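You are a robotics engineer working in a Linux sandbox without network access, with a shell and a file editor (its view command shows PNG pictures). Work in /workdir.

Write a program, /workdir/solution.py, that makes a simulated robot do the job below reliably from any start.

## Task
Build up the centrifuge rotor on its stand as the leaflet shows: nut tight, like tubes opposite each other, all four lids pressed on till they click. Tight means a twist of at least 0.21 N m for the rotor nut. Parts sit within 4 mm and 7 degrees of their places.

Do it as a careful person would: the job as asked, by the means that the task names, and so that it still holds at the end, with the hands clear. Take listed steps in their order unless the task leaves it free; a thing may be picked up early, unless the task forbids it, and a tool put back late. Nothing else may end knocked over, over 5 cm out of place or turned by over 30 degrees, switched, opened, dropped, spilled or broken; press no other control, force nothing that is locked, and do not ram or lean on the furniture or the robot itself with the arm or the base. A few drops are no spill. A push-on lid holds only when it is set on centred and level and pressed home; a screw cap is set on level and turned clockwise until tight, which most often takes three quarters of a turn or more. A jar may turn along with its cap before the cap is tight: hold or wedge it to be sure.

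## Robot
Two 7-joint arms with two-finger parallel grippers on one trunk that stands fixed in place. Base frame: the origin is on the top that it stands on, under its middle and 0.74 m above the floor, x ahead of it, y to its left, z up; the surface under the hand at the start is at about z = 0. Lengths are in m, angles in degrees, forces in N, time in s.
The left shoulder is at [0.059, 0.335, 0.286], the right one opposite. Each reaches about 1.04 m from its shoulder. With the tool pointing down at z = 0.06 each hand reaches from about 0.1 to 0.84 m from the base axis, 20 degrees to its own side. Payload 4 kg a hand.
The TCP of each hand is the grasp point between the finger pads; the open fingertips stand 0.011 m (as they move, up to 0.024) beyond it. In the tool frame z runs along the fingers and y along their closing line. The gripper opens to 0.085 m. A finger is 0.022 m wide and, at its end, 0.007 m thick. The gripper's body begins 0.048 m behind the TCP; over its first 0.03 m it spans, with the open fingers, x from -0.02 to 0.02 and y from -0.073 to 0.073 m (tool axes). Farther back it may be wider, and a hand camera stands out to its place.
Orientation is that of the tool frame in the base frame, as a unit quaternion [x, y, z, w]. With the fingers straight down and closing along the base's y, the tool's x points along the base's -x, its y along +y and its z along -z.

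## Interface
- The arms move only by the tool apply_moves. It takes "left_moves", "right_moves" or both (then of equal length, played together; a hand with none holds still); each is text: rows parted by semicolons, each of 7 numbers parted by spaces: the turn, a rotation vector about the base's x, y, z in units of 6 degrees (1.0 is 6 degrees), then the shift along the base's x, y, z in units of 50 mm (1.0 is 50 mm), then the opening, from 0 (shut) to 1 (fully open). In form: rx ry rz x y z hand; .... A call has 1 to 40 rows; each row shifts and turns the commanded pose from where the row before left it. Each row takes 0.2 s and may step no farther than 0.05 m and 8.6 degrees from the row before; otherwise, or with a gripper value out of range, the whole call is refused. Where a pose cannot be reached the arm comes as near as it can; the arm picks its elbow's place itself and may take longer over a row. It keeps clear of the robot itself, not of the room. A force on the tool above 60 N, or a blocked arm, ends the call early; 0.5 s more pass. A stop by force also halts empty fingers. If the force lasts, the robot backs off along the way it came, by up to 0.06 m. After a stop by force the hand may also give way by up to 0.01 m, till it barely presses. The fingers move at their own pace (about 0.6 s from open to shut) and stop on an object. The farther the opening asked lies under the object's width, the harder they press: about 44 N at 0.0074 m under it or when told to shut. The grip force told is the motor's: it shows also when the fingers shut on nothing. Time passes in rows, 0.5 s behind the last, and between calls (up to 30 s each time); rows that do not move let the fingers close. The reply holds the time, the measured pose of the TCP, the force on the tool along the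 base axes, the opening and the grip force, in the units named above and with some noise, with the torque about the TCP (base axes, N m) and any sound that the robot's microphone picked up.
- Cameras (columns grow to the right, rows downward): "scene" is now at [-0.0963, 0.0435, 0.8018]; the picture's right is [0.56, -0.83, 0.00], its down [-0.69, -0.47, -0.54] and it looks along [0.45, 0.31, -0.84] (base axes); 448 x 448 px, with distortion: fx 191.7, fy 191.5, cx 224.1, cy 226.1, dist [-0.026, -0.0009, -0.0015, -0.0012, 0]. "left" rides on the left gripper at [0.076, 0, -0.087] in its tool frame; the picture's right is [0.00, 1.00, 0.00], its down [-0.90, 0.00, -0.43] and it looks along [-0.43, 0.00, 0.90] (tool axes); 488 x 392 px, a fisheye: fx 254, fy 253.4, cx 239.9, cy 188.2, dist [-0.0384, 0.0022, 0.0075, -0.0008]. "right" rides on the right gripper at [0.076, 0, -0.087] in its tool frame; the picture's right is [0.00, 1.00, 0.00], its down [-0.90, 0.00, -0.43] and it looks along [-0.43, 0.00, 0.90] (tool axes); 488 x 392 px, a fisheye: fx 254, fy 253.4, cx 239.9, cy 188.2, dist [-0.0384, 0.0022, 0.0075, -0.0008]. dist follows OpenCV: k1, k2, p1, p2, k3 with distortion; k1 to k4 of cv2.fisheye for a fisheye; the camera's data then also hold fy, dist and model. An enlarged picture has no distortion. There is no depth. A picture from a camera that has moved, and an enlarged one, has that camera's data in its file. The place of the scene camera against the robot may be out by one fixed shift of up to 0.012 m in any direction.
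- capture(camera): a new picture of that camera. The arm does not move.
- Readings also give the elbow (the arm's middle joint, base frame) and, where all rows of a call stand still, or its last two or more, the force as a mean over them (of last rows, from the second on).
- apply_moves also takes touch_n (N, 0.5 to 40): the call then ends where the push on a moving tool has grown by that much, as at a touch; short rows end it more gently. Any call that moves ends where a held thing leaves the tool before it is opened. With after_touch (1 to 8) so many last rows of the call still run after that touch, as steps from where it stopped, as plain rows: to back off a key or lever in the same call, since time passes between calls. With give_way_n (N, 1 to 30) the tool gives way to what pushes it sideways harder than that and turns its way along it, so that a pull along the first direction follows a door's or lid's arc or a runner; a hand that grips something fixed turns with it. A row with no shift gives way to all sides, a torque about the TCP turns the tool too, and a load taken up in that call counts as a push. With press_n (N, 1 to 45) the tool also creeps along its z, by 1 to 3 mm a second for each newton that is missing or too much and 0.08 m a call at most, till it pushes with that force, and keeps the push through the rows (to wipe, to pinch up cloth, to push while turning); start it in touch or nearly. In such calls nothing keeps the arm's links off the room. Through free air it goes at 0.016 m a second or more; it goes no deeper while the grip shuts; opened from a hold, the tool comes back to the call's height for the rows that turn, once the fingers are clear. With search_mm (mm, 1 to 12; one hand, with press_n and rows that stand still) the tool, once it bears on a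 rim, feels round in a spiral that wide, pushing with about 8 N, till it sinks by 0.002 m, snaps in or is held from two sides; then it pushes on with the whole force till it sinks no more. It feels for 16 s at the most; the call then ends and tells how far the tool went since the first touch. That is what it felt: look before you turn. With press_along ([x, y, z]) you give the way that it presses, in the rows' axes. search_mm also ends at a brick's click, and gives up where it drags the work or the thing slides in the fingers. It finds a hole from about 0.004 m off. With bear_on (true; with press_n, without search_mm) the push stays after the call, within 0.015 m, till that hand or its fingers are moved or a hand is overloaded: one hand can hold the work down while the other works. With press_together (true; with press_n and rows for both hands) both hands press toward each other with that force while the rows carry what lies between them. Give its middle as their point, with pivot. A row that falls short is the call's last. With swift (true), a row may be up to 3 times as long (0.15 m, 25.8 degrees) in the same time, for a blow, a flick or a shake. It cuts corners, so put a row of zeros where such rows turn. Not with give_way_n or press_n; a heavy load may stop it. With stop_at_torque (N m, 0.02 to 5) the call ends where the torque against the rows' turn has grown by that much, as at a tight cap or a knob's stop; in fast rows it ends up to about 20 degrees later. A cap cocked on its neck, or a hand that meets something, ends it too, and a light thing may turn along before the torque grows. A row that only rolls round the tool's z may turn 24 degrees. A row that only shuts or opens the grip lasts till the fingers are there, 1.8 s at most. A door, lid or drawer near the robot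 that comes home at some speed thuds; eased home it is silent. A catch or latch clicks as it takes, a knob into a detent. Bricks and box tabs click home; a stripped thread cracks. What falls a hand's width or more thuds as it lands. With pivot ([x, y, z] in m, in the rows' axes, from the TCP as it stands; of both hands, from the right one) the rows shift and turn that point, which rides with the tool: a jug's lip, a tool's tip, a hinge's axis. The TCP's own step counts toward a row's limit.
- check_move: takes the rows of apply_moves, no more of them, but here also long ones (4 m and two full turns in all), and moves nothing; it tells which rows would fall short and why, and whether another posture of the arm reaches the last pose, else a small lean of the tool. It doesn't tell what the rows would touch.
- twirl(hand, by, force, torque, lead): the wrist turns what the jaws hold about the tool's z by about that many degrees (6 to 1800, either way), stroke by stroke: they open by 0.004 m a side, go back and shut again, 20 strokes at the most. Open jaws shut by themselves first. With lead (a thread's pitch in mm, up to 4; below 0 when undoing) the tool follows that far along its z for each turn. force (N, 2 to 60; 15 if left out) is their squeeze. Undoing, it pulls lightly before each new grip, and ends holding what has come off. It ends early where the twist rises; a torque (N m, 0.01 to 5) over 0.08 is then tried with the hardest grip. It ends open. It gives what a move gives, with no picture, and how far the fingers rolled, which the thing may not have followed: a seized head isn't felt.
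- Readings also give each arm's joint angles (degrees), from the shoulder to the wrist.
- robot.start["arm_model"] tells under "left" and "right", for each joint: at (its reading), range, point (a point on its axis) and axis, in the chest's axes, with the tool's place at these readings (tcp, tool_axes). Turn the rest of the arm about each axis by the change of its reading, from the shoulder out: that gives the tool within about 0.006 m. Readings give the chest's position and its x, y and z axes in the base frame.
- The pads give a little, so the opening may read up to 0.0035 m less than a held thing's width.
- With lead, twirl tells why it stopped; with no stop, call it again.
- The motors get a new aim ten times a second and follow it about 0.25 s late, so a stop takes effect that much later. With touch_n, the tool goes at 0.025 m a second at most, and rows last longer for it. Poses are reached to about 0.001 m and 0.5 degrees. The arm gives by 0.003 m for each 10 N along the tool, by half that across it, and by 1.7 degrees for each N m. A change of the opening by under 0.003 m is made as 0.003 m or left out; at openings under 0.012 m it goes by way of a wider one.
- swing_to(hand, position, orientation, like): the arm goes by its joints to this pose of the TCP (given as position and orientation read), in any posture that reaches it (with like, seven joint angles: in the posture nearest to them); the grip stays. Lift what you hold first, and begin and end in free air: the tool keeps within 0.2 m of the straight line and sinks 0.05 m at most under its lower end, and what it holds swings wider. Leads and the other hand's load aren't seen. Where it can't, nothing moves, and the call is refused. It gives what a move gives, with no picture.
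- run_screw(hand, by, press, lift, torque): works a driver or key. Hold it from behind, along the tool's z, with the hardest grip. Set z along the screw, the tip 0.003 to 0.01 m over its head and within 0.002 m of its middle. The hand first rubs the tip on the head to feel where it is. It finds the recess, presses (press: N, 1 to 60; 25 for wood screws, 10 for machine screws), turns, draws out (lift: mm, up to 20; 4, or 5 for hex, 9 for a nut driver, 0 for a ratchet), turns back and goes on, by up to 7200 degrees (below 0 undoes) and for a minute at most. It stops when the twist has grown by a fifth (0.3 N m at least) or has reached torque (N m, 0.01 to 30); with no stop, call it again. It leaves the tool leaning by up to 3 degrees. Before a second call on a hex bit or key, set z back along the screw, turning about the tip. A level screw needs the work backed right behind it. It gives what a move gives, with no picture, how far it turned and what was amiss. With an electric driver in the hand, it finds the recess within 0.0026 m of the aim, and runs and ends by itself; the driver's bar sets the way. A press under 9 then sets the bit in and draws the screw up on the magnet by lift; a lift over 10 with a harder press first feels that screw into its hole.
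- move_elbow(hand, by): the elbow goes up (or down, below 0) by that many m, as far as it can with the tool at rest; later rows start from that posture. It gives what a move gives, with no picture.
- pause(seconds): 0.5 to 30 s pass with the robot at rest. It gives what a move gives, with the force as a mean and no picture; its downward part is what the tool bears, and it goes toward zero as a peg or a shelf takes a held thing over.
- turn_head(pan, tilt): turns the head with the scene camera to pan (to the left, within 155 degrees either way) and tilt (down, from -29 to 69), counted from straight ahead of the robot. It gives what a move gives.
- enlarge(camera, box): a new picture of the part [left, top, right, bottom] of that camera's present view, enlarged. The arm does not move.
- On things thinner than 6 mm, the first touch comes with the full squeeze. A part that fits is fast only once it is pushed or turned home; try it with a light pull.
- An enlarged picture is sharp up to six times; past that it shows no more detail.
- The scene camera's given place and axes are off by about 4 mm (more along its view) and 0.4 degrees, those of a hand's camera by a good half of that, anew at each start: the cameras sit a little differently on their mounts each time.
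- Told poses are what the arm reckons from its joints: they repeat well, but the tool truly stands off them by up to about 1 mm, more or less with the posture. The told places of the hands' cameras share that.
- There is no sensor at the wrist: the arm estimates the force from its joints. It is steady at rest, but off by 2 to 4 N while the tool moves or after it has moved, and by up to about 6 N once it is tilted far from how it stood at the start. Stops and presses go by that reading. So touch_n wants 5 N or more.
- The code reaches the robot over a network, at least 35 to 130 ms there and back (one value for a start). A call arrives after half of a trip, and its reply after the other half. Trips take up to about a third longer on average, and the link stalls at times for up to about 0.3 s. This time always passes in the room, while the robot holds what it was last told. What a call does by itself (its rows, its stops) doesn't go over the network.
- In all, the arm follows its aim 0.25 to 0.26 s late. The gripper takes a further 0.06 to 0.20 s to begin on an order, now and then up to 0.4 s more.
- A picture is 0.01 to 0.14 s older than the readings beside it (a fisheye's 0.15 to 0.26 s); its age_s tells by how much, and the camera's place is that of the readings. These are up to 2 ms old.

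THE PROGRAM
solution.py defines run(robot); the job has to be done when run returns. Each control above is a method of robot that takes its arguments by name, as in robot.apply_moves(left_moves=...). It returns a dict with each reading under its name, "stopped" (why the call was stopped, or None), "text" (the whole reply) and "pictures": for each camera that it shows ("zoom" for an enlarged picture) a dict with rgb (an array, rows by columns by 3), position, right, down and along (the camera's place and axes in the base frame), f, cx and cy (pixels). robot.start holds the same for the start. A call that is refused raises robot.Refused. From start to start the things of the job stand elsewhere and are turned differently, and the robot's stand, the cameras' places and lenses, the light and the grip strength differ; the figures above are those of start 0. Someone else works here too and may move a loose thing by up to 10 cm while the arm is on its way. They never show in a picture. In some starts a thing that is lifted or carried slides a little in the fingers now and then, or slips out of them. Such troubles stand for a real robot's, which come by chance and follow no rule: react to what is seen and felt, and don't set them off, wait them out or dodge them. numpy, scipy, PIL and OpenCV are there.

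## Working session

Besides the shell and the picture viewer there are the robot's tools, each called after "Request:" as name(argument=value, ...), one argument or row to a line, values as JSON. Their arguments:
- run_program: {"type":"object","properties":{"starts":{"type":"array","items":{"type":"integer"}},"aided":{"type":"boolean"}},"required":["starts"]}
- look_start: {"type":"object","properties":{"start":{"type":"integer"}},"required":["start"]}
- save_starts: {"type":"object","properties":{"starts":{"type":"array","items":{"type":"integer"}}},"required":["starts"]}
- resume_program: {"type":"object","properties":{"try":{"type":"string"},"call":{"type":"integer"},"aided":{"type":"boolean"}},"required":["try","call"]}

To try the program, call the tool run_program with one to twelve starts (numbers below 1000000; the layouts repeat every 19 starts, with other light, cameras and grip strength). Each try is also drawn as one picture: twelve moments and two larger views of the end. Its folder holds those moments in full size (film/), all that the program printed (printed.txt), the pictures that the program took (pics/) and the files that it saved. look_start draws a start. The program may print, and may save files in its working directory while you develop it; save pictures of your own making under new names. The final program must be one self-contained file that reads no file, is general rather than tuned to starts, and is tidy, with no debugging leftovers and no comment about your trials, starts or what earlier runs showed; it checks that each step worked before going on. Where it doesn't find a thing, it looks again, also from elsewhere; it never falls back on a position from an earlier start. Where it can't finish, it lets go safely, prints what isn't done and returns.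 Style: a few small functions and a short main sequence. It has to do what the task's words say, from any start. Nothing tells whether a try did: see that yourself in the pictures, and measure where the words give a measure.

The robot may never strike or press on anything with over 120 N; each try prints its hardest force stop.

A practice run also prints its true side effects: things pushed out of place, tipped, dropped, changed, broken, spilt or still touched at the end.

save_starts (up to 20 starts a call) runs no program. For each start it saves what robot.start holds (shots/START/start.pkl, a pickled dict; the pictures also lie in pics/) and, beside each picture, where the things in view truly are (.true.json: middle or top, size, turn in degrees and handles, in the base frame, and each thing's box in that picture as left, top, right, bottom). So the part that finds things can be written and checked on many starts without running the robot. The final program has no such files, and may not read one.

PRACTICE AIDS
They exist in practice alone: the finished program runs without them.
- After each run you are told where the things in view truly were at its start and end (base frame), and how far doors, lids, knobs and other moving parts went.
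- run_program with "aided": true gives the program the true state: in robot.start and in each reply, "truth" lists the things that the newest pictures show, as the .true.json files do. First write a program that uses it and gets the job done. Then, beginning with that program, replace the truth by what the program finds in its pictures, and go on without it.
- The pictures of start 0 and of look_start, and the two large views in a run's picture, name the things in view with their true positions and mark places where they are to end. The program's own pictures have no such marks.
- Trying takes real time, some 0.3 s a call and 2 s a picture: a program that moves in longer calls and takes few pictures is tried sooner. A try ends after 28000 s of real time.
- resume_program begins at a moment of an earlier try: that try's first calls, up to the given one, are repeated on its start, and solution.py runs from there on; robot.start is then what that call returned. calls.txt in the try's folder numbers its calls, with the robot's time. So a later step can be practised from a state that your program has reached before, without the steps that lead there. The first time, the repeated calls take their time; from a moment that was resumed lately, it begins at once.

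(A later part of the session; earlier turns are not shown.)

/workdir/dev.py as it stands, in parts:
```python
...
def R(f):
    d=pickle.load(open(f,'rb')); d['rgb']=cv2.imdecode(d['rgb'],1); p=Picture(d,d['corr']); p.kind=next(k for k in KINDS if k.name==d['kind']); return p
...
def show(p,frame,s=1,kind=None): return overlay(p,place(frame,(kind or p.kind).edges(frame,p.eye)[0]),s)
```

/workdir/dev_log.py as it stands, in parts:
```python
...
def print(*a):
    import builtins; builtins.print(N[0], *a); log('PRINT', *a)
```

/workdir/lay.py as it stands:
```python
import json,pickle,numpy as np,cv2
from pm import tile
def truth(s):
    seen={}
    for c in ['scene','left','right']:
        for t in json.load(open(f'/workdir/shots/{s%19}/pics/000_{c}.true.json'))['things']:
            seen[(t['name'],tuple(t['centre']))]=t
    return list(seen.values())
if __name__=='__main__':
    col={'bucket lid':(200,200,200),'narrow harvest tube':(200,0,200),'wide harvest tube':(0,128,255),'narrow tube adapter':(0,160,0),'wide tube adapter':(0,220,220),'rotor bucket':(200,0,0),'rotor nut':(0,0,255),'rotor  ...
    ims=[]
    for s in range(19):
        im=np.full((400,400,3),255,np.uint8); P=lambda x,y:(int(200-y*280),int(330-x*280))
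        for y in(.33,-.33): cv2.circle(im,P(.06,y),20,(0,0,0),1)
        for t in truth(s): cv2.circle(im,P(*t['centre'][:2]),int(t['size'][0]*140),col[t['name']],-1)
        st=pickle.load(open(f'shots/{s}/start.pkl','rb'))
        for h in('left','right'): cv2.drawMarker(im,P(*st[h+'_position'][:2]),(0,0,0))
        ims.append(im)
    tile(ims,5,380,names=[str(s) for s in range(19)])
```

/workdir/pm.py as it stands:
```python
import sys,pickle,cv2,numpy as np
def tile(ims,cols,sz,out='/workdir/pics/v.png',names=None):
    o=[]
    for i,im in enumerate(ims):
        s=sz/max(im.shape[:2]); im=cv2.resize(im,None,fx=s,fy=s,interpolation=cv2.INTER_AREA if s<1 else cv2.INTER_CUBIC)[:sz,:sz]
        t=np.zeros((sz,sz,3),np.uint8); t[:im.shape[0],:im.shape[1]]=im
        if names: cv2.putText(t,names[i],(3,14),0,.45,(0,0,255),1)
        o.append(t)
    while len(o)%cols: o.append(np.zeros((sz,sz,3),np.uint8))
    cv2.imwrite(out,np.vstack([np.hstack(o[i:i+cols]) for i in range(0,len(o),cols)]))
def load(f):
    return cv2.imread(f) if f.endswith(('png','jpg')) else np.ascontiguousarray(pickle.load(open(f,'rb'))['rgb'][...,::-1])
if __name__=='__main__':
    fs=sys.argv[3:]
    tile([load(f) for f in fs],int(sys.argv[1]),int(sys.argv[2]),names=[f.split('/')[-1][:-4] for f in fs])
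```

```bash
cd /workdir; awk '$1>=484 && $1<=503' runs/014_start39/log.txt | cut -c1-210; grep STOCK runs/014_start39/log.txt | tail -22 | head -3 | cut -c1-700; echo ----; awk '($1>=480 && $1<=503) || ($1>=570&&$1<=584)' runs/014_start50/log.txt | cut -c1-190
```

```text
484 apply  t=1010.5/1258 p=[583.9 227.6 310.1] F=[1.4 -0.8 1.7] w=46.4  
485 swing  t=1013.2/1260 p=[590.7 207.1 310.2] F=[1.8 -0.5 0.6] w=46.4 q=[13, 33, 0, 60, 0, 87, 37] 
486 apply  t=1015.0/1261 p=[605.5 259.3 219.4] F=[1.6 0.1 0.6] w=85.0  
488 apply  t=1016.7/1264 p=[536.3 200.6 220.3] F=[2.1 -0.9 1.3] w=85.0  
   489 fit wide tube 2v score 0.35 foot [590.5 207.1 21.4] d=[0.1 -0.2 0.4][0.0 0.0 0.0] truth-fit [0.5 -0.1 0.1] tilt 0
490 apply  t=1018.7/1266 p=[536.6 200.5 310.2] F=[2.2 -0.3 -0.9] w=85.0  
491 swing  t=1021.4/1269 p=[787.6 369.0 310.4] F=[1.7 -1.6 0.1] w=85.0 q=[-4, 48, 1, 37, -2, 76, 4] 
492 apply  t=1023.2/1270 p=[825.8 368.0 193.6] F=[1.2 0.0 -0.1] w=85.0  
   494 fit lid score 0.55 foot [830.8 369.2 0.0] d=[0.8 0.2 0.0][0.0 0.0 0.0]
495 apply  t=1025.6/1273 p=[826.8 370.5 95.5] F=[2.5 -2.0 0.1] w=68.3  
496 apply {'touch_n': 8} t=1028.0/1275 p=[828.0 368.5 54.2] F=[1.8 -1.7 -0.1] w=67.9  
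   497 fit lid score 0.53 foot [830.7 369.1 -0.6] d=[-0.2 -0.1 -0.6][0.0 0.0 0.0]
498 apply  t=1029.5/1278 p=[828.0 368.5 54.5] F=[2.6 -1.8 0.4] w=55.8  
499 apply  t=1031.1/1280 p=[826.9 369.3 162.8] F=[0.7 -1.2 -1.2] w=44.1  ['stopped in row 5 (left hand): the held thing left the tool; the commanded pose is now the measured one']
500 apply  t=1033.1/1282 p=[827.1 369.3 302.6] F=[1.6 -1.6 -1.1] w=44.1  
501 apply  t=1034.2/1283 p=[827.0 369.3 302.4] F=[2.0 -1.4 -1.7] w=84.6  
502 swing  t=1040.2/1287 p=[154.5 149.5 336.5] F=[1.8 -0.3 -0.2] w=84.6 q=[81, -18, -3, 117, 14, 79, -86] 
STOCK [('stand', '[542.5 266.5]', 0.84), ('rack', '[360.0 196.5]', 0.32), ('yoke', '[782.5 224.0]', 0.33), ('nut', '[502.5 439.0]', 0.73), ('bucket', '[375.0 424.0]', 0.62), ('bucket', '[582.5 511.5]', 0.6), ('bucket', '[145.0 194.0]', 0.56), ('bucket', '[367.5 314.0]', 0.55), ('narrow adapter', '[852.5 506.5]', 0.62), ('narrow adapter', '[727.5 384.0]', 0.62), ('wide adapter', '[667.5 521.5]', 0.74), ('wide adapter', '[777.5 466.5]', 0.73), ('narrow tube', '[387.5 226.5]', 0.44), ('narrow tube', '[325.0 229.0]', 0.43), ('wide tube', '[187.5 274.0]', 0.65), ('wide tube', '[245.0 296.5]', 0.43), ('lid', '[832.5 369.0]', 0.89), ('lid', '[935.0 341.5]', 0.85), ('lid', '[227.5 166.5]', 0.85), ('
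STOCK [('stand', '[540.0 269.0]', 0.83), ('rack', '[357.5 196.5]', 0.31), ('yoke', '[780.0 224.0]', 0.31), ('nut', '[500.0 441.5]', 0.73), ('bucket', '[372.5 426.5]', 0.6), ('bucket', '[580.0 511.5]', 0.58), ('bucket', '[365.0 316.5]', 0.56), ('bucket', '[140.0 196.5]', 0.56), ('narrow adapter', '[722.5 384.0]', 0.63), ('narrow adapter', '[850.0 506.5]', 0.6), ('wide adapter', '[667.5 521.5]', 0.73), ('wide adapter', '[775.0 466.5]', 0.72), ('narrow tube', '[385.0 229.0]', 0.45), ('narrow tube', '[322.5 231.5]', 0.41), ('wide tube', '[185.0 276.5]', 0.67), ('wide tube', '[242.5 299.0]', 0.44), ('lid', '[830.0 369.0]', 0.88), ('lid', '[225.0 169.0]', 0.85), ('lid', '[930.0 344.0]', 0.84), ('l
STOCK [('stand', '[540.0 269.0]', 0.84), ('rack', '[352.5 199.0]', 0.31), ('yoke', '[780.0 224.0]', 0.41), ('nut', '[500.0 441.5]', 0.75), ('bucket', '[370.0 424.0]', 0.63), ('bucket', '[365.0 314.0]', 0.58), ('bucket', '[580.0 511.5]', 0.57), ('bucket', '[142.5 196.5]', 0.55), ('narrow adapter', '[850.0 506.5]', 0.62), ('narrow adapter', '[725.0 384.0]', 0.62), ('wide adapter', '[665.0 524.0]', 0.76), ('wide adapter', '[772.5 466.5]', 0.74), ('narrow tube', '[385.0 229.0]', 0.46), ('narrow tube', '[322.5 231.5]', 0.41), ('wide tube', '[185.0 276.5]', 0.64), ('wide tube', '[242.5 299.0]', 0.52), ('lid', '[830.0 369.0]', 0.9), ('lid', '[225.0 169.0]', 0.88), ('lid', '[932.5 344.0]', 0.85), ('
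----
481 apply  t=1079.5/1398 p=[637.4 219.7 219.4] F=[-0.9 0.6 -0.9] w=84.8  
   482 fit lid 2v score 0.43 foot [674.6 258.8 88.1] d=[-0.2 0.7 1.6][0.0 0.0 0.0] truth-fit [-0.6 -0.8 -1.1] tilt 0
483 apply  t=1081.5/1400 p=[637.5 219.8 219.8] F=[-1.2 0.0 -0.8] w=0.0  
484 apply  t=1082.9/1401 p=[674.4 258.6 187.0] F=[-0.7 -1.2 -1.1] w=0.0  
485 apply {'touch_n': 6} t=1084.5/1404 p=[674.7 258.4 170.8] F=[-0.4 -0.8 2.6] w=0.0  ["stopped in row 2 (left hand): the force on the tool changed by as much as was asked; the commanded pos
486 apply  t=1085.5/1407 p=[674.9 258.6 170.6] F=[-0.8 -1.3 6.2] w=0.0  
487 apply  t=1086.5/1411 p=[675.5 258.8 170.5] F=[-1.5 -2.0 10.0] w=0.0  
488 apply  t=1087.5/1414 p=[675.7 258.7 170.4] F=[-1.4 -1.1 13.6] w=0.0  
489 apply  t=1088.5/1417 p=[675.2 258.9 170.3] F=[-1.3 -1.5 17.0] w=0.0  
490 apply  t=1089.4/1420 p=[674.4 258.6 170.1] F=[-1.3 -0.7 18.9] w=0.0  
491 apply  t=1090.4/1423 p=[675.4 259.1 169.9] F=[-0.7 -0.9 21.6] w=0.0  
492 apply  t=1091.4/1426 p=[674.9 258.3 168.9] F=[-0.1 -0.4 24.8] w=0.0  ['heard: snap']
493 apply  t=1092.8/1429 p=[670.9 258.8 209.9] F=[-0.5 0.4 -1.4] w=0.0  
494 apply  t=1094.6/1431 p=[670.9 259.0 309.5] F=[-0.3 -0.6 0.0] w=0.0  
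495 swing  t=1095.4/1431 p=[674.6 258.2 310.2] F=[-1.5 -0.6 -0.6] w=0.0 q=[7, 47, 0, 34, 0, 99, 4] 
496 apply  t=1097.2/1433 p=[652.3 308.2 220.4] F=[0.9 -1.7 -0.9] w=85.3  
498 apply  t=1098.9/1434 p=[637.3 218.1 219.8] F=[-0.1 0.2 0.2] w=85.3  
   499 fit lid 2v score 0.31 foot [678.4 256.9 86.3] d=[4.0 1.0 -0.2][0.0 0.0 0.0] truth-fit [-1.4 0.1 -0.3] tilt 3
   499 fit lid 2v score 0.46 foot [675.3 257.9 86.3] d=[4.3 1.0 -10.3][-0.7 3.3 0.0] truth-fit [0.0 -0.3 -0.2] tilt 3
500 apply  t=1101.5/1438 p=[636.7 218.6 310.8] F=[-2.0 -0.6 -1.1] w=85.3  
501 swing  t=1102.9/1439 p=[674.3 258.3 310.0] F=[-1.3 -0.7 0.6] w=85.3 q=[6, 47, 0, 35, 0, 98, 3] 
502 apply  t=1104.7/1440 p=[652.9 308.3 220.5] F=[-0.4 -0.8 -0.7] w=85.3  
571 apply  t=1193.2/1574 p=[505.2 260.5 219.7] F=[-0.7 0.3 1.2] w=85.3  
   572 fit lid 2v score 0.40 foot [527.1 311.2 86.3] d=[0.5 0.2 -0.2][0.0 0.0 0.0]
573 apply  t=1195.2/1576 p=[504.9 260.6 310.3] F=[-0.6 0.2 0.1] w=85.3  
574 swing  t=1203.3/1580 p=[228.0 244.8 310.0] F=[1.0 0.2 -2.2] w=85.3 q=[100, 6, 76, 110, 1, 93, -164] 
575 apply  t=1205.3/1582 p=[191.5 276.4 194.8] F=[-1.0 -0.7 -1.1] w=85.3  
   577 fit lid score 0.61 foot [186.3 278.7 0.0] d=[-1.2 -0.3 0.0][0.0 0.0 0.0]
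578 apply  t=1207.5/1585 p=[190.3 275.1 95.8] F=[-0.2 -0.3 0.2] w=68.0  
579 apply {'touch_n': 8} t=1209.9/1586 p=[189.0 276.6 54.1] F=[-0.4 0.4 -1.0] w=68.0  
   580 fit lid score 0.52 foot [186.5 278.4 0.3] d=[0.2 -0.3 0.3][0.0 0.0 0.0]
581 apply  t=1211.5/1589 p=[189.1 276.5 54.1] F=[-0.7 0.2 -1.1] w=55.2  
582 apply  t=1213.5/1591 p=[189.8 275.8 194.2] F=[-0.1 0.1 -2.1] w=55.2  
583 apply  t=1215.4/1593 p=[226.6 244.5 309.6] F=[-0.4 -1.0 -0.7] w=44.1  ['heard: thud', 'stopped in row 7 (left hand): the held thing left the tool; the commanded pose is now the measured 
584 apply  t=1216.6/1594 p=[226.5 244.5 309.4] F=[-0.4 -0.7 -0.6] w=85.3  
```

```bash
cd /workdir && python pm.py 2 700 runs/014_start39/film.png runs/014_start50/film.png; ls runs/014_start39/film; python -c "
import cv2;print(cv2.imread('/workdir/runs/014_start39/film.png').shape)"
```

```text
00_0s.png
01_39s.png
02_132s.png
03_211s.png
04_335s.png
05_572s.png
06_707s.png
07_964s.png
08_1368s.png
09_1735s.png
10_2060s.png
11_2346s.png
(1000, 1280, 3)
```

```bash
cd /workdir && python pm.py 4 400 runs/014_start39/w05{04,07,10,13,16,19,22,25}.pkl runs/014_start50/w0{587,590,593,596,599,602,605,608}.pkl; grep -A3 "^500 \|^583 " runs/014_start39/log.txt runs/014_start50/log.txt | cut -c1-100 | head -3; awk '/^584 /{f=1} f' runs/014_start50/log.txt | grep -v -E '^[0-9]+ (apply|swing)' | head -12 | cut -c1-200; awk '/^501 /{f=1} f' runs/014_start39/log.txt | grep -v -E '^[0-9]+ (apply|swing)' | head -5 | cut -c1-200
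```

```text
runs/014_start39/log.txt:500 apply  t=1033.1/1282 p=[827.1 369.3 302.6] F=[1.6 -1.6 -1.1] w=44.1  
runs/014_start39/log.txt-501 apply  t=1034.2/1283 p=[827.0 369.3 302.4] F=[2.0 -1.4 -1.7] w=84.6  
runs/014_start39/log.txt-502 swing  t=1040.2/1287 p=[154.5 149.5 336.5] F=[1.8 -0.3 -0.2] w=84.6 q=[
STOCK [('stand', '[600.9 284.2]', 0.88), ('rack', '[377.5 269.0]', 0.53), ('lid', '[915.0 546.5]', 0.91), ('yoke', '[600.8 284.6]', 0.0), ('nut', '[601.2 285.1]', 0.0), ('bucket', '[674.4 258.1]', 0.0
STOCK [('stand', '[600.9 284.2]', 0.88), ('rack', '[377.5 271.5]', 0.56), ('lid', '[915.0 546.5]', 0.92), ('yoke', '[600.8 284.6]', 0.0), ('nut', '[601.2 285.1]', 0.0), ('bucket', '[674.4 258.1]', 0.0
STOCK [('stand', '[600.9 284.2]', 0.88), ('rack', '[372.5 266.5]', 0.59), ('lid', '[915.0 546.5]', 0.92), ('lid', '[777.5 291.5]', 0.23), ('yoke', '[600.8 284.6]', 0.0), ('nut', '[601.2 285.1]', 0.0),
PLAN lid 1 at [777.5 291.5 0.0] yaw -10 pitch 10
   660 fit lid score 0.03 foot [770.2 295.6 0.0] d=[-7.3 4.1 0.0][0.0 0.0 0.0]
PRINT Looking again: the lid is not where it was
STOCK [('stand', '[600.9 284.2]', 0.88), ('rack', '[377.5 266.5]', 0.52), ('lid', '[915.0 546.5]', 0.9), ('yoke', '[600.8 284.6]', 0.0), ('nut', '[601.2 285.1]', 0.0), ('bucket', '[674.4 258.1]', 0.0)
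STOCK [('stand', '[600.9 284.2]', 0.88), ('rack', '[375.0 266.5]', 0.55), ('lid', '[915.0 546.5]', 0.93), ('yoke', '[600.8 284.6]', 0.0), ('nut', '[601.2 285.1]', 0.0), ('bucket', '[674.4 258.1]', 0.0
STOCK [('stand', '[600.9 284.2]', 0.88), ('rack', '[380.0 269.0]', 0.6), ('lid', '[915.0 546.5]', 0.93), ('lid', '[715.0 284.0]', 0.21), ('yoke', '[600.8 284.6]', 0.0), ('nut', '[601.2 285.1]', 0.0), 
PLAN lid 1 at [915.0 546.5 0.0] yaw 0 pitch 35
   737 fit lid score 0.53 foot [915.1 546.4 0.0] d=[0.1 -0.1 0.0][0.0 0.0 0.0]
   740 fit lid score 0.48 foot [915.4 546.1 0.1] d=[0.4 -0.2 0.1][0.0 0.0 0.0]
STOCK [('stand', '[539.8 267.6]', 0.84), ('rack', '[352.5 199.0]', 0.42), ('lid', '[942.5 341.5]', 0.88), ('lid', '[225.0 169.0]', 0.86), ('lid', '[160.0 446.5]', 0.82), ('yoke', '[539.7 267.7]', 0.0)
STOCK [('stand', '[539.8 267.6]', 0.84), ('rack', '[350.0 199.0]', 0.43), ('lid', '[940.0 341.5]', 0.9), ('lid', '[225.0 169.0]', 0.88), ('lid', '[160.0 446.5]', 0.86), ('yoke', '[539.7 267.7]', 0.0),
STOCK [('stand', '[539.8 267.6]', 0.84), ('rack', '[350.0 196.5]', 0.45), ('lid', '[940.0 341.5]', 0.9), ('lid', '[225.0 166.5]', 0.9), ('lid', '[160.0 446.5]', 0.89), ('yoke', '[539.7 267.7]', 0.0), 
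PLAN lid 0 at [225.0 166.5 0.0] yaw 80 pitch 15
   577 fit lid score 0.57 foot [223.3 167.3 0.0] d=[-1.7 0.8 0.0][0.0 0.0 0.0]
```

View /workdir/pics/v.png

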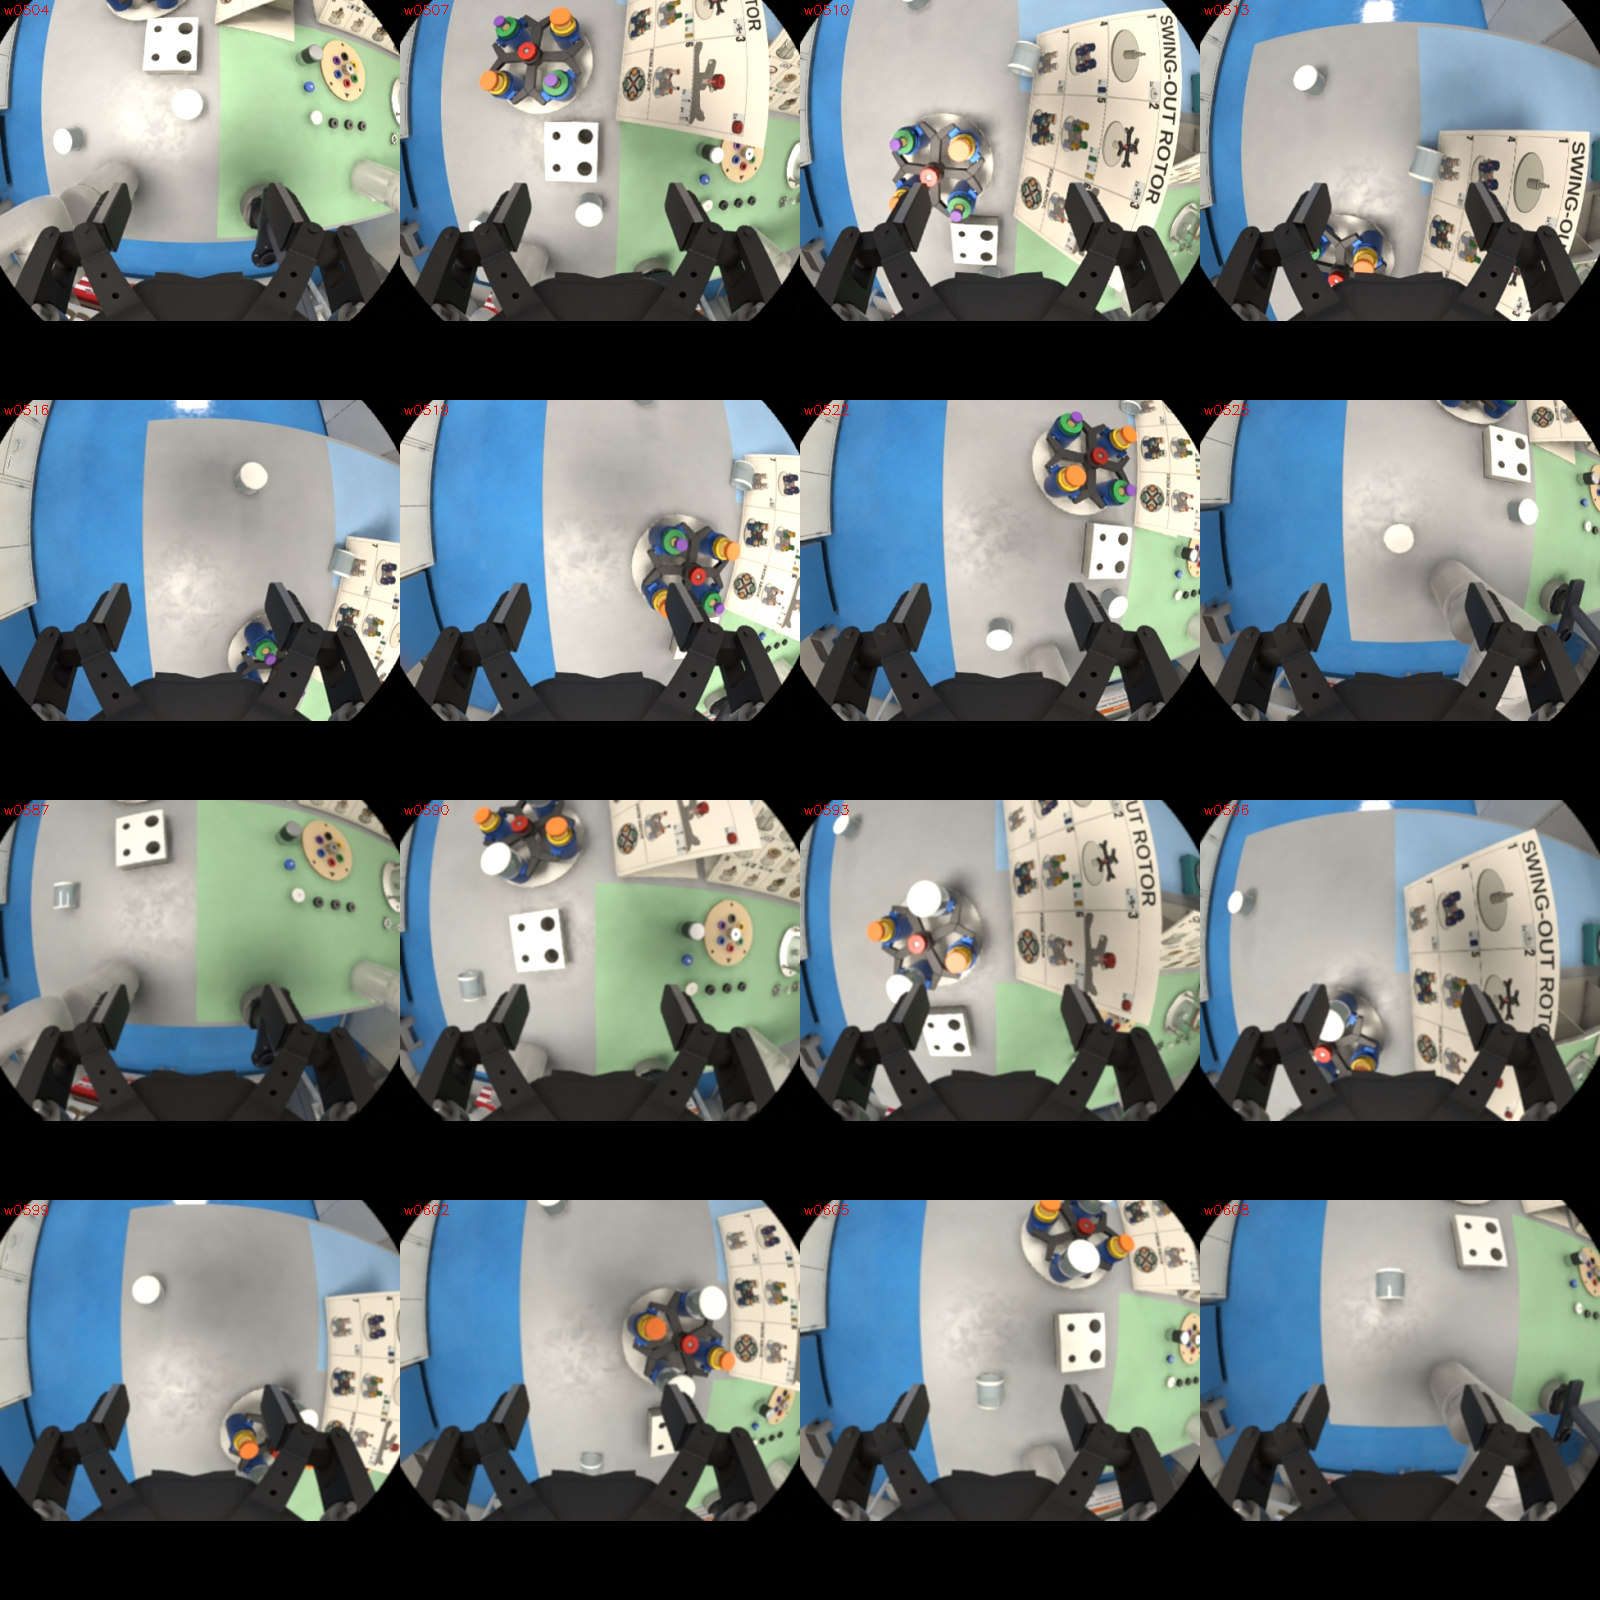

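```bash
cd /workdir && awk '($1>=112 && $1<=130) || $1=="PLAN" || $1=="PRINT"' runs/014_start46/log.txt | cut -c1-170 | head -32; echo ...; awk '($1>=596 && $1<=634)' runs/014_start46/log.txt | cut -c1-190; awk '($1>=255 && $1<=263)' runs/014_start44/log.txt | cut -c1-190
```

```text
PLAN yoke None at [857.5 369.0 0.0] yaw -1 pitch 20
PLAN nut None at [442.5 309.0 0.0] yaw -60 pitch 10
112 apply  t=412.4/505 p=[601.8 306.2 309.4] F=[-1.6 2.4 1.6] w=43.2  
113 swing  t=413.8/506 p=[600.3 306.6 309.1] F=[-1.2 0.1 1.4] w=43.2 q=[3, 33, 1, 61, -1, 86, -2] 
114 apply  t=415.6/507 p=[569.5 351.9 220.8] F=[-0.7 0.6 0.5] w=85.3  
116 apply  t=417.4/509 p=[569.9 260.9 219.9] F=[-2.5 2.0 2.4] w=85.3  
   117 fit nut 2v score 0.44 foot [600.5 306.8 96.0] d=[0.7 -0.0 1.0][0.0 0.0 -0.0] truth-fit [0.5 0.2 -1.0] tilt 0
118 apply  t=419.6/511 p=[569.7 260.9 310.4] F=[-3.4 0.0 1.4] w=85.3  
PLAN bucket 0 at [495.0 581.5 0.0] yaw 28 pitch 10
119 swing  t=422.3/513 p=[478.7 573.4 310.2] F=[-1.5 1.3 0.3] w=85.3 q=[-30, 17, 1, 86, -1, 67, 3] 
120 apply  t=423.9/514 p=[494.0 580.0 216.3] F=[-2.3 1.4 1.3] w=85.3  
   122 fit bucket score 0.55 foot [494.3 579.9 0.0] d=[-0.9 -1.5 0.0][0.0 0.0 16.3] truth-fit [0.7 0.1 0.0] tilt 0
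123 apply  t=426.6/518 p=[492.5 578.8 115.8] F=[-1.9 0.9 -0.7] w=65.9  
124 apply {'touch_n': 8} t=429.1/519 p=[492.4 579.7 76.9] F=[-0.2 1.3 1.4] w=65.9  
   125 fit bucket score 0.45 foot [494.6 579.9 -0.1] d=[0.3 -0.1 -0.1][0.0 0.0 -0.0] truth-fit [0.4 0.1 0.1] tilt 0
126 apply  t=430.4/521 p=[492.5 579.4 77.3] F=[-0.1 0.8 2.7] w=54.0  
127 apply  t=432.4/523 p=[492.0 578.9 217.1] F=[-1.9 0.5 -3.6] w=54.0  
128 apply  t=434.1/525 p=[478.8 570.7 309.8] F=[-0.8 1.4 -1.6] w=54.0  
PRINT Looking again: the bucket cannot be seated as it is held
PRINT Looking again: the bucket cannot be seated as it is held
PRINT Looking again: the bucket cannot be seated as it is held
129 swing  t=435.1/526 p=[477.7 572.3 310.0] F=[-2.1 0.9 -3.0] w=54.0 q=[-30, 17, 2, 86, -2, 67, 4] 
130 apply  t=436.7/528 p=[492.6 578.9 217.0] F=[-1.7 2.7 -1.9] w=54.0  
PLAN bucket 0 at [495.0 584.0 0.0] yaw 44 pitch 0
PLAN bucket 2 at [407.5 551.5 0.0] yaw -14 pitch 15
PLAN bucket 1 at [415.0 456.5 0.0] yaw 168 pitch 15
PLAN bucket 3 at [165.0 459.0 0.0] yaw -134 pitch 20
PLAN narrow adapter 0 at [595.0 491.5 0.0] yaw 40 pitch 0
PLAN narrow adapter 2 at [685.0 604.0 0.0] yaw 20 pitch 10
PLAN wide adapter 1 at [607.5 559.0 0.0] yaw 20 pitch 0
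PLAN wide adapter 3 at [807.5 521.5 0.0] yaw 10 pitch 20
PLAN narrow tube 0 at [402.5 236.5 0.0] yaw -20 pitch 0
...
596 apply {'touch_n': 10} t=1216.3/1508 p=[626.8 379.9 150.7] F=[-0.2 -0.4 0.2] w=56.2  
597 apply {'touch_n': 10} t=1217.7/1511 p=[626.8 381.0 140.1] F=[-1.3 -1.6 5.5] w=56.2  
598 apply  t=1219.4/1514 p=[626.8 381.0 140.1] F=[-1.2 -1.4 -0.3] w=67.7  
599 apply  t=1221.4/1515 p=[626.1 381.1 275.8] F=[-0.8 -0.1 -0.1] w=67.7  
600 apply  t=1222.7/1516 p=[624.3 388.3 309.6] F=[1.3 1.4 -1.1] w=67.7  
601 swing  t=1224.2/1517 p=[627.1 379.5 310.2] F=[-0.9 0.7 1.5] w=67.7 q=[-5, 37, 0, 53, 0, 90, 75] 
602 apply  t=1226.0/1518 p=[658.0 422.0 219.3] F=[-1.7 0.5 1.2] w=85.3  
604 apply  t=1227.8/1519 p=[573.4 391.2 221.1] F=[-0.4 0.6 0.3] w=85.3  
   605 fit lid 2v score 0.38 foot [627.1 379.5 86.6] d=[0.1 -0.8 0.1][0.0 0.0 0.0]
606 apply  t=1229.8/1521 p=[573.7 391.3 220.6] F=[-0.6 0.7 0.0] w=0.0  
607 apply  t=1231.2/1522 p=[627.8 379.8 185.1] F=[-1.6 0.2 1.4] w=0.0  
608 apply {'touch_n': 6} t=1232.8/1525 p=[627.5 379.5 170.3] F=[-1.0 1.2 1.1] w=0.0  ["stopped in row 2 (left hand): the force on the tool changed by as much as was asked; the commanded pose
609 apply  t=1233.9/1527 p=[627.6 379.0 170.1] F=[-0.3 0.5 3.7] w=0.0  
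610 apply  t=1234.9/1530 p=[627.6 379.3 169.9] F=[-0.5 1.3 7.9] w=0.0  
611 apply  t=1235.9/1533 p=[627.4 379.9 168.8] F=[-2.9 3.4 13.1] w=0.0  ['heard: snap']
612 apply  t=1237.4/1535 p=[626.0 379.7 221.4] F=[-3.2 2.1 0.4] w=0.0  
613 apply  t=1239.0/1536 p=[626.0 379.9 310.0] F=[-2.1 0.9 -0.9] w=0.0  
614 swing  t=1240.3/1537 p=[626.8 378.6 310.0] F=[-1.3 3.0 -1.4] w=0.0 q=[-5, 37, 0, 53, 0, 90, 65] 
615 apply  t=1242.2/1538 p=[650.5 427.7 219.2] F=[-0.3 -0.7 -0.2] w=85.0  
617 apply  t=1244.0/1539 p=[571.3 382.5 220.6] F=[-1.3 0.7 0.8] w=85.0  
   618 fit lid 2v score 0.42 foot [627.1 379.3 85.9] d=[-0.1 -0.6 -0.6][0.0 0.0 0.0]
619 apply  t=1246.0/1541 p=[572.1 382.7 310.3] F=[-0.5 -0.1 0.7] w=85.0  
620 swing  t=1250.3/1544 p=[926.0 471.5 310.0] F=[-2.9 -0.4 0.1] w=85.0 q=[-9, 49, 0, 54, 3, 22, -3] 
621 apply  t=1253.3/1545 p=[1020.8 486.7 192.1] F=[-2.9 -2.6 -2.1] w=85.0  
   623 fit lid score 0.52 foot [1029.7 488.7 0.0] d=[-0.3 -0.3 0.0][0.0 0.0 0.0]
624 apply  t=1256.4/1549 p=[1021.4 487.2 92.9] F=[-3.0 -1.1 -0.3] w=68.0  
625 apply {'touch_n': 8} t=1258.9/1550 p=[1022.1 486.7 51.0] F=[-1.8 -1.6 -0.9] w=68.0  
   626 fit lid score 0.52 foot [1030.4 489.6 -0.6] d=[0.6 0.9 -0.6][0.0 0.0 0.0]
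627 apply  t=1260.3/1552 p=[1022.0 487.2 51.0] F=[-1.9 -0.9 -1.2] w=55.1  
628 apply  t=1262.4/1554 p=[1021.4 487.5 190.2] F=[-1.5 -1.4 -3.8] w=55.1  
629 apply  t=1264.6/1557 p=[924.3 469.3 310.8] F=[-2.3 0.4 -2.2] w=55.1  
630 swing  t=1274.5/1570 p=[528.4 103.6 310.1] F=[-2.4 2.5 -2.8] w=55.1 q=[60, 47, 22, 62, 34, 97, -115] 
631 apply  t=1276.1/1572 p=[528.8 103.5 221.1] F=[-1.7 -0.1 -1.1] w=55.1  
   632 fit bucket score 0.22 foot [574.4 233.0 13.0] d=[-0.3 -0.2 0.0][0.0 0.0 -0.0] truth-fit [0.6 -0.0 0.0] tilt 0
634 apply  t=1278.1/1575 p=[529.5 103.9 310.1] F=[-2.0 2.3 -1.5] w=55.1  
255 apply  t=660.9/765 p=[479.2 -127.7 220.7] F=[-1.4 1.1 0.6] w=85.3  
   256 fit narrow adapter 2v score 0.50 foot [531.7 -112.8 17.4] d=[-0.6 -0.4 0.4][0.0 0.0 0.0] truth-fit [0.3 0.8 -0.4] tilt 0
257 apply  t=663.0/769 p=[479.4 -127.6 310.0] F=[-0.9 0.2 1.0] w=85.3  
258 swing  t=668.9/774 p=[189.1 -239.7 309.6] F=[0.0 1.0 0.7] w=85.3 q=[114, 5, 79, 113, 3, 95, -165] 
259 apply  t=671.7/777 p=[163.1 -269.7 230.5] F=[-0.8 -1.4 1.8] w=85.3  
   261 fit narrow adapter score 0.57 foot [158.2 -274.5 0.0] d=[-1.8 -0.5 0.0][0.0 0.0 0.0] truth-fit [-0.2 0.5 0.0] tilt 0
262 apply  t=673.6/781 p=[163.4 -269.6 222.3] F=[-0.1 -0.6 2.5] w=55.2  
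263 apply  t=675.2/782 p=[162.5 -269.8 309.6] F=[-0.6 0.4 0.1] w=55.2  
```

View /workdir/runs/014_start46/film.png

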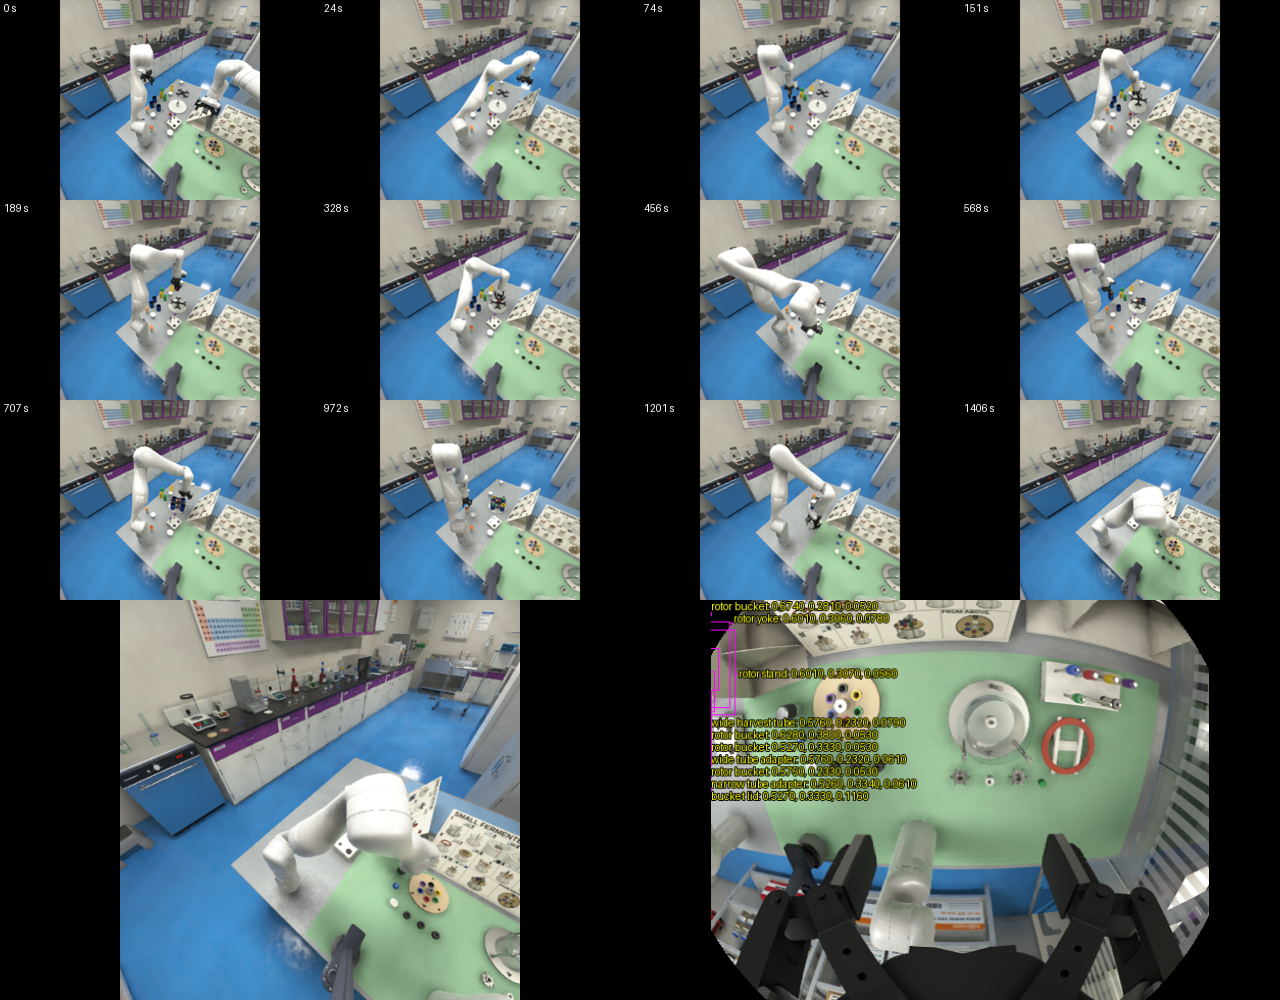

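```bash
cd /workdir && awk '($1>=129 && $1<=200)' runs/014_start46/log.txt | grep -E "fit|touch" | cut -c1-170; ls runs/014_start46 | grep -E "^[fw]0(1[2-9]|20)" | tr '\n' ' '; cat > t6.py <<'E'
from dev import *
ims=[]
for n in sys.argv[2:]:
    p=R(f'{sys.argv[1]}/f{int(n):04d}.pkl'); ims+=[show(p,p.data['result'])]
tile(ims,3,448)
E
python t6.py runs/014_start46 122 $(awk '($1>=150 && $1<=200 && $2=="fit" && $3=="bucket"){print $1}' runs/014_start46/log.txt | uniq | head -4) 632
```

```text
131 apply {'touch_n': 8} t=443.4/536 p=[493.1 580.7 77.1] F=[-2.4 -0.6 0.2] w=54.0  ["stopped in row 7 (left hand): the force on the tool changed by as much as was asked;
   162 fit bucket score 0.53 foot [494.7 581.7 0.0] d=[-0.8 -2.2 0.0][0.0 0.0 1.7] truth-fit [0.3 0.3 0.0] tilt 0
164 apply {'touch_n': 8} t=516.9/606 p=[495.3 581.1 75.2] F=[-2.6 1.1 0.5] w=66.2  
   165 fit bucket score 0.47 foot [494.9 582.0 0.2] d=[0.3 0.3 0.2][0.0 0.0 -0.0] truth-fit [0.1 -0.0 -0.2] tilt 0
   171 fit yoke score 0.43 foot [599.4 306.6 61.0] d=[-0.6 0.0 0.0][0.0 0.0 -0.1] truth-fit [1.6 -0.6 0.0] tilt 0
   172 fit bucket held score 0.50 foot [663.9 339.5 170.1] d=[0.3 0.0 -0.1][-0.0 -0.1 -2.4] truth-fit [0.1 -0.6 -0.1] tilt 0
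   172 fit bucket held score 0.50 foot [663.9 339.5 170.1] d=[0.4 -0.0 -0.1][-0.0 -0.0 -9.1] truth-fit [0.1 -0.6 -0.1] tilt 0
174 apply {'touch_n': 10} t=535.9/628 p=[673.2 280.4 163.5] F=[-2.0 0.8 -0.4] w=53.3  
   175 fit bucket held score 0.51 foot [672.8 280.5 88.1] d=[-0.3 -0.1 0.3][-0.0 0.0 -2.9] truth-fit [0.1 -0.5 -0.1] tilt 0
   175 fit bucket held score 0.51 foot [672.8 280.5 88.1] d=[-0.3 -0.1 0.3][-0.0 0.0 -2.9] truth-fit [0.1 -0.5 -0.1] tilt 0
176 apply {'touch_n': 10} t=538.0/631 p=[672.8 280.1 154.0] F=[-0.4 1.4 -3.3] w=53.3  
177 apply {'touch_n': 10} t=541.6/636 p=[673.2 280.3 87.4] F=[-2.3 1.9 2.8] w=53.3  
   185 fit bucket 2v score 0.52 foot [672.6 280.7 11.1] d=[-0.3 -0.4 -1.9][0.0 0.0 0.2] truth-fit [1.4 0.3 0.9] tilt 0
   190 fit bucket score 0.58 foot [406.4 550.2 0.0] d=[-1.2 -1.2 0.0][0.0 0.0 -3.3] truth-fit [0.6 -0.2 -0.0] tilt 0
192 apply {'touch_n': 8} t=564.1/654 p=[404.4 550.2 78.3] F=[-3.5 -0.3 -0.2] w=66.2  
   193 fit bucket score 0.52 foot [406.9 550.6 -0.1] d=[0.5 0.5 -0.1][0.0 0.0 -0.0] truth-fit [0.1 -0.6 0.1] tilt 0
   199 fit yoke score 0.45 foot [599.5 306.7 61.0] d=[0.0 0.2 0.0][0.0 0.0 0.1] truth-fit [1.5 -0.7 0.0] tilt 0
   200 fit bucket held score 0.53 foot [491.1 285.2 169.7] d=[-0.6 -0.2 -0.1][-0.0 -0.0 0.7] truth-fit [0.0 -0.3 0.3] tilt 0
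   200 fit bucket held score 0.53 foot [491.1 285.2 169.7] d=[-0.6 -0.1 -0.1][-0.0 -0.0 0.7] truth-fit [0.0 -0.3 0.3] tilt 0
f0122.pkl f0125.pkl f0162.pkl f0165.pkl f0171.pkl f0172.pkl f0175.pkl f0185.pkl f0190.pkl f0193.pkl f0199.pkl f0200.pkl f0203.pkl w0121.pkl w0138.pkl w0141.pkl w0144.pkl w0147.pkl w0150.pkl w0153.pkl w0156.pkl w0159.pkl w0189.pkl 
```

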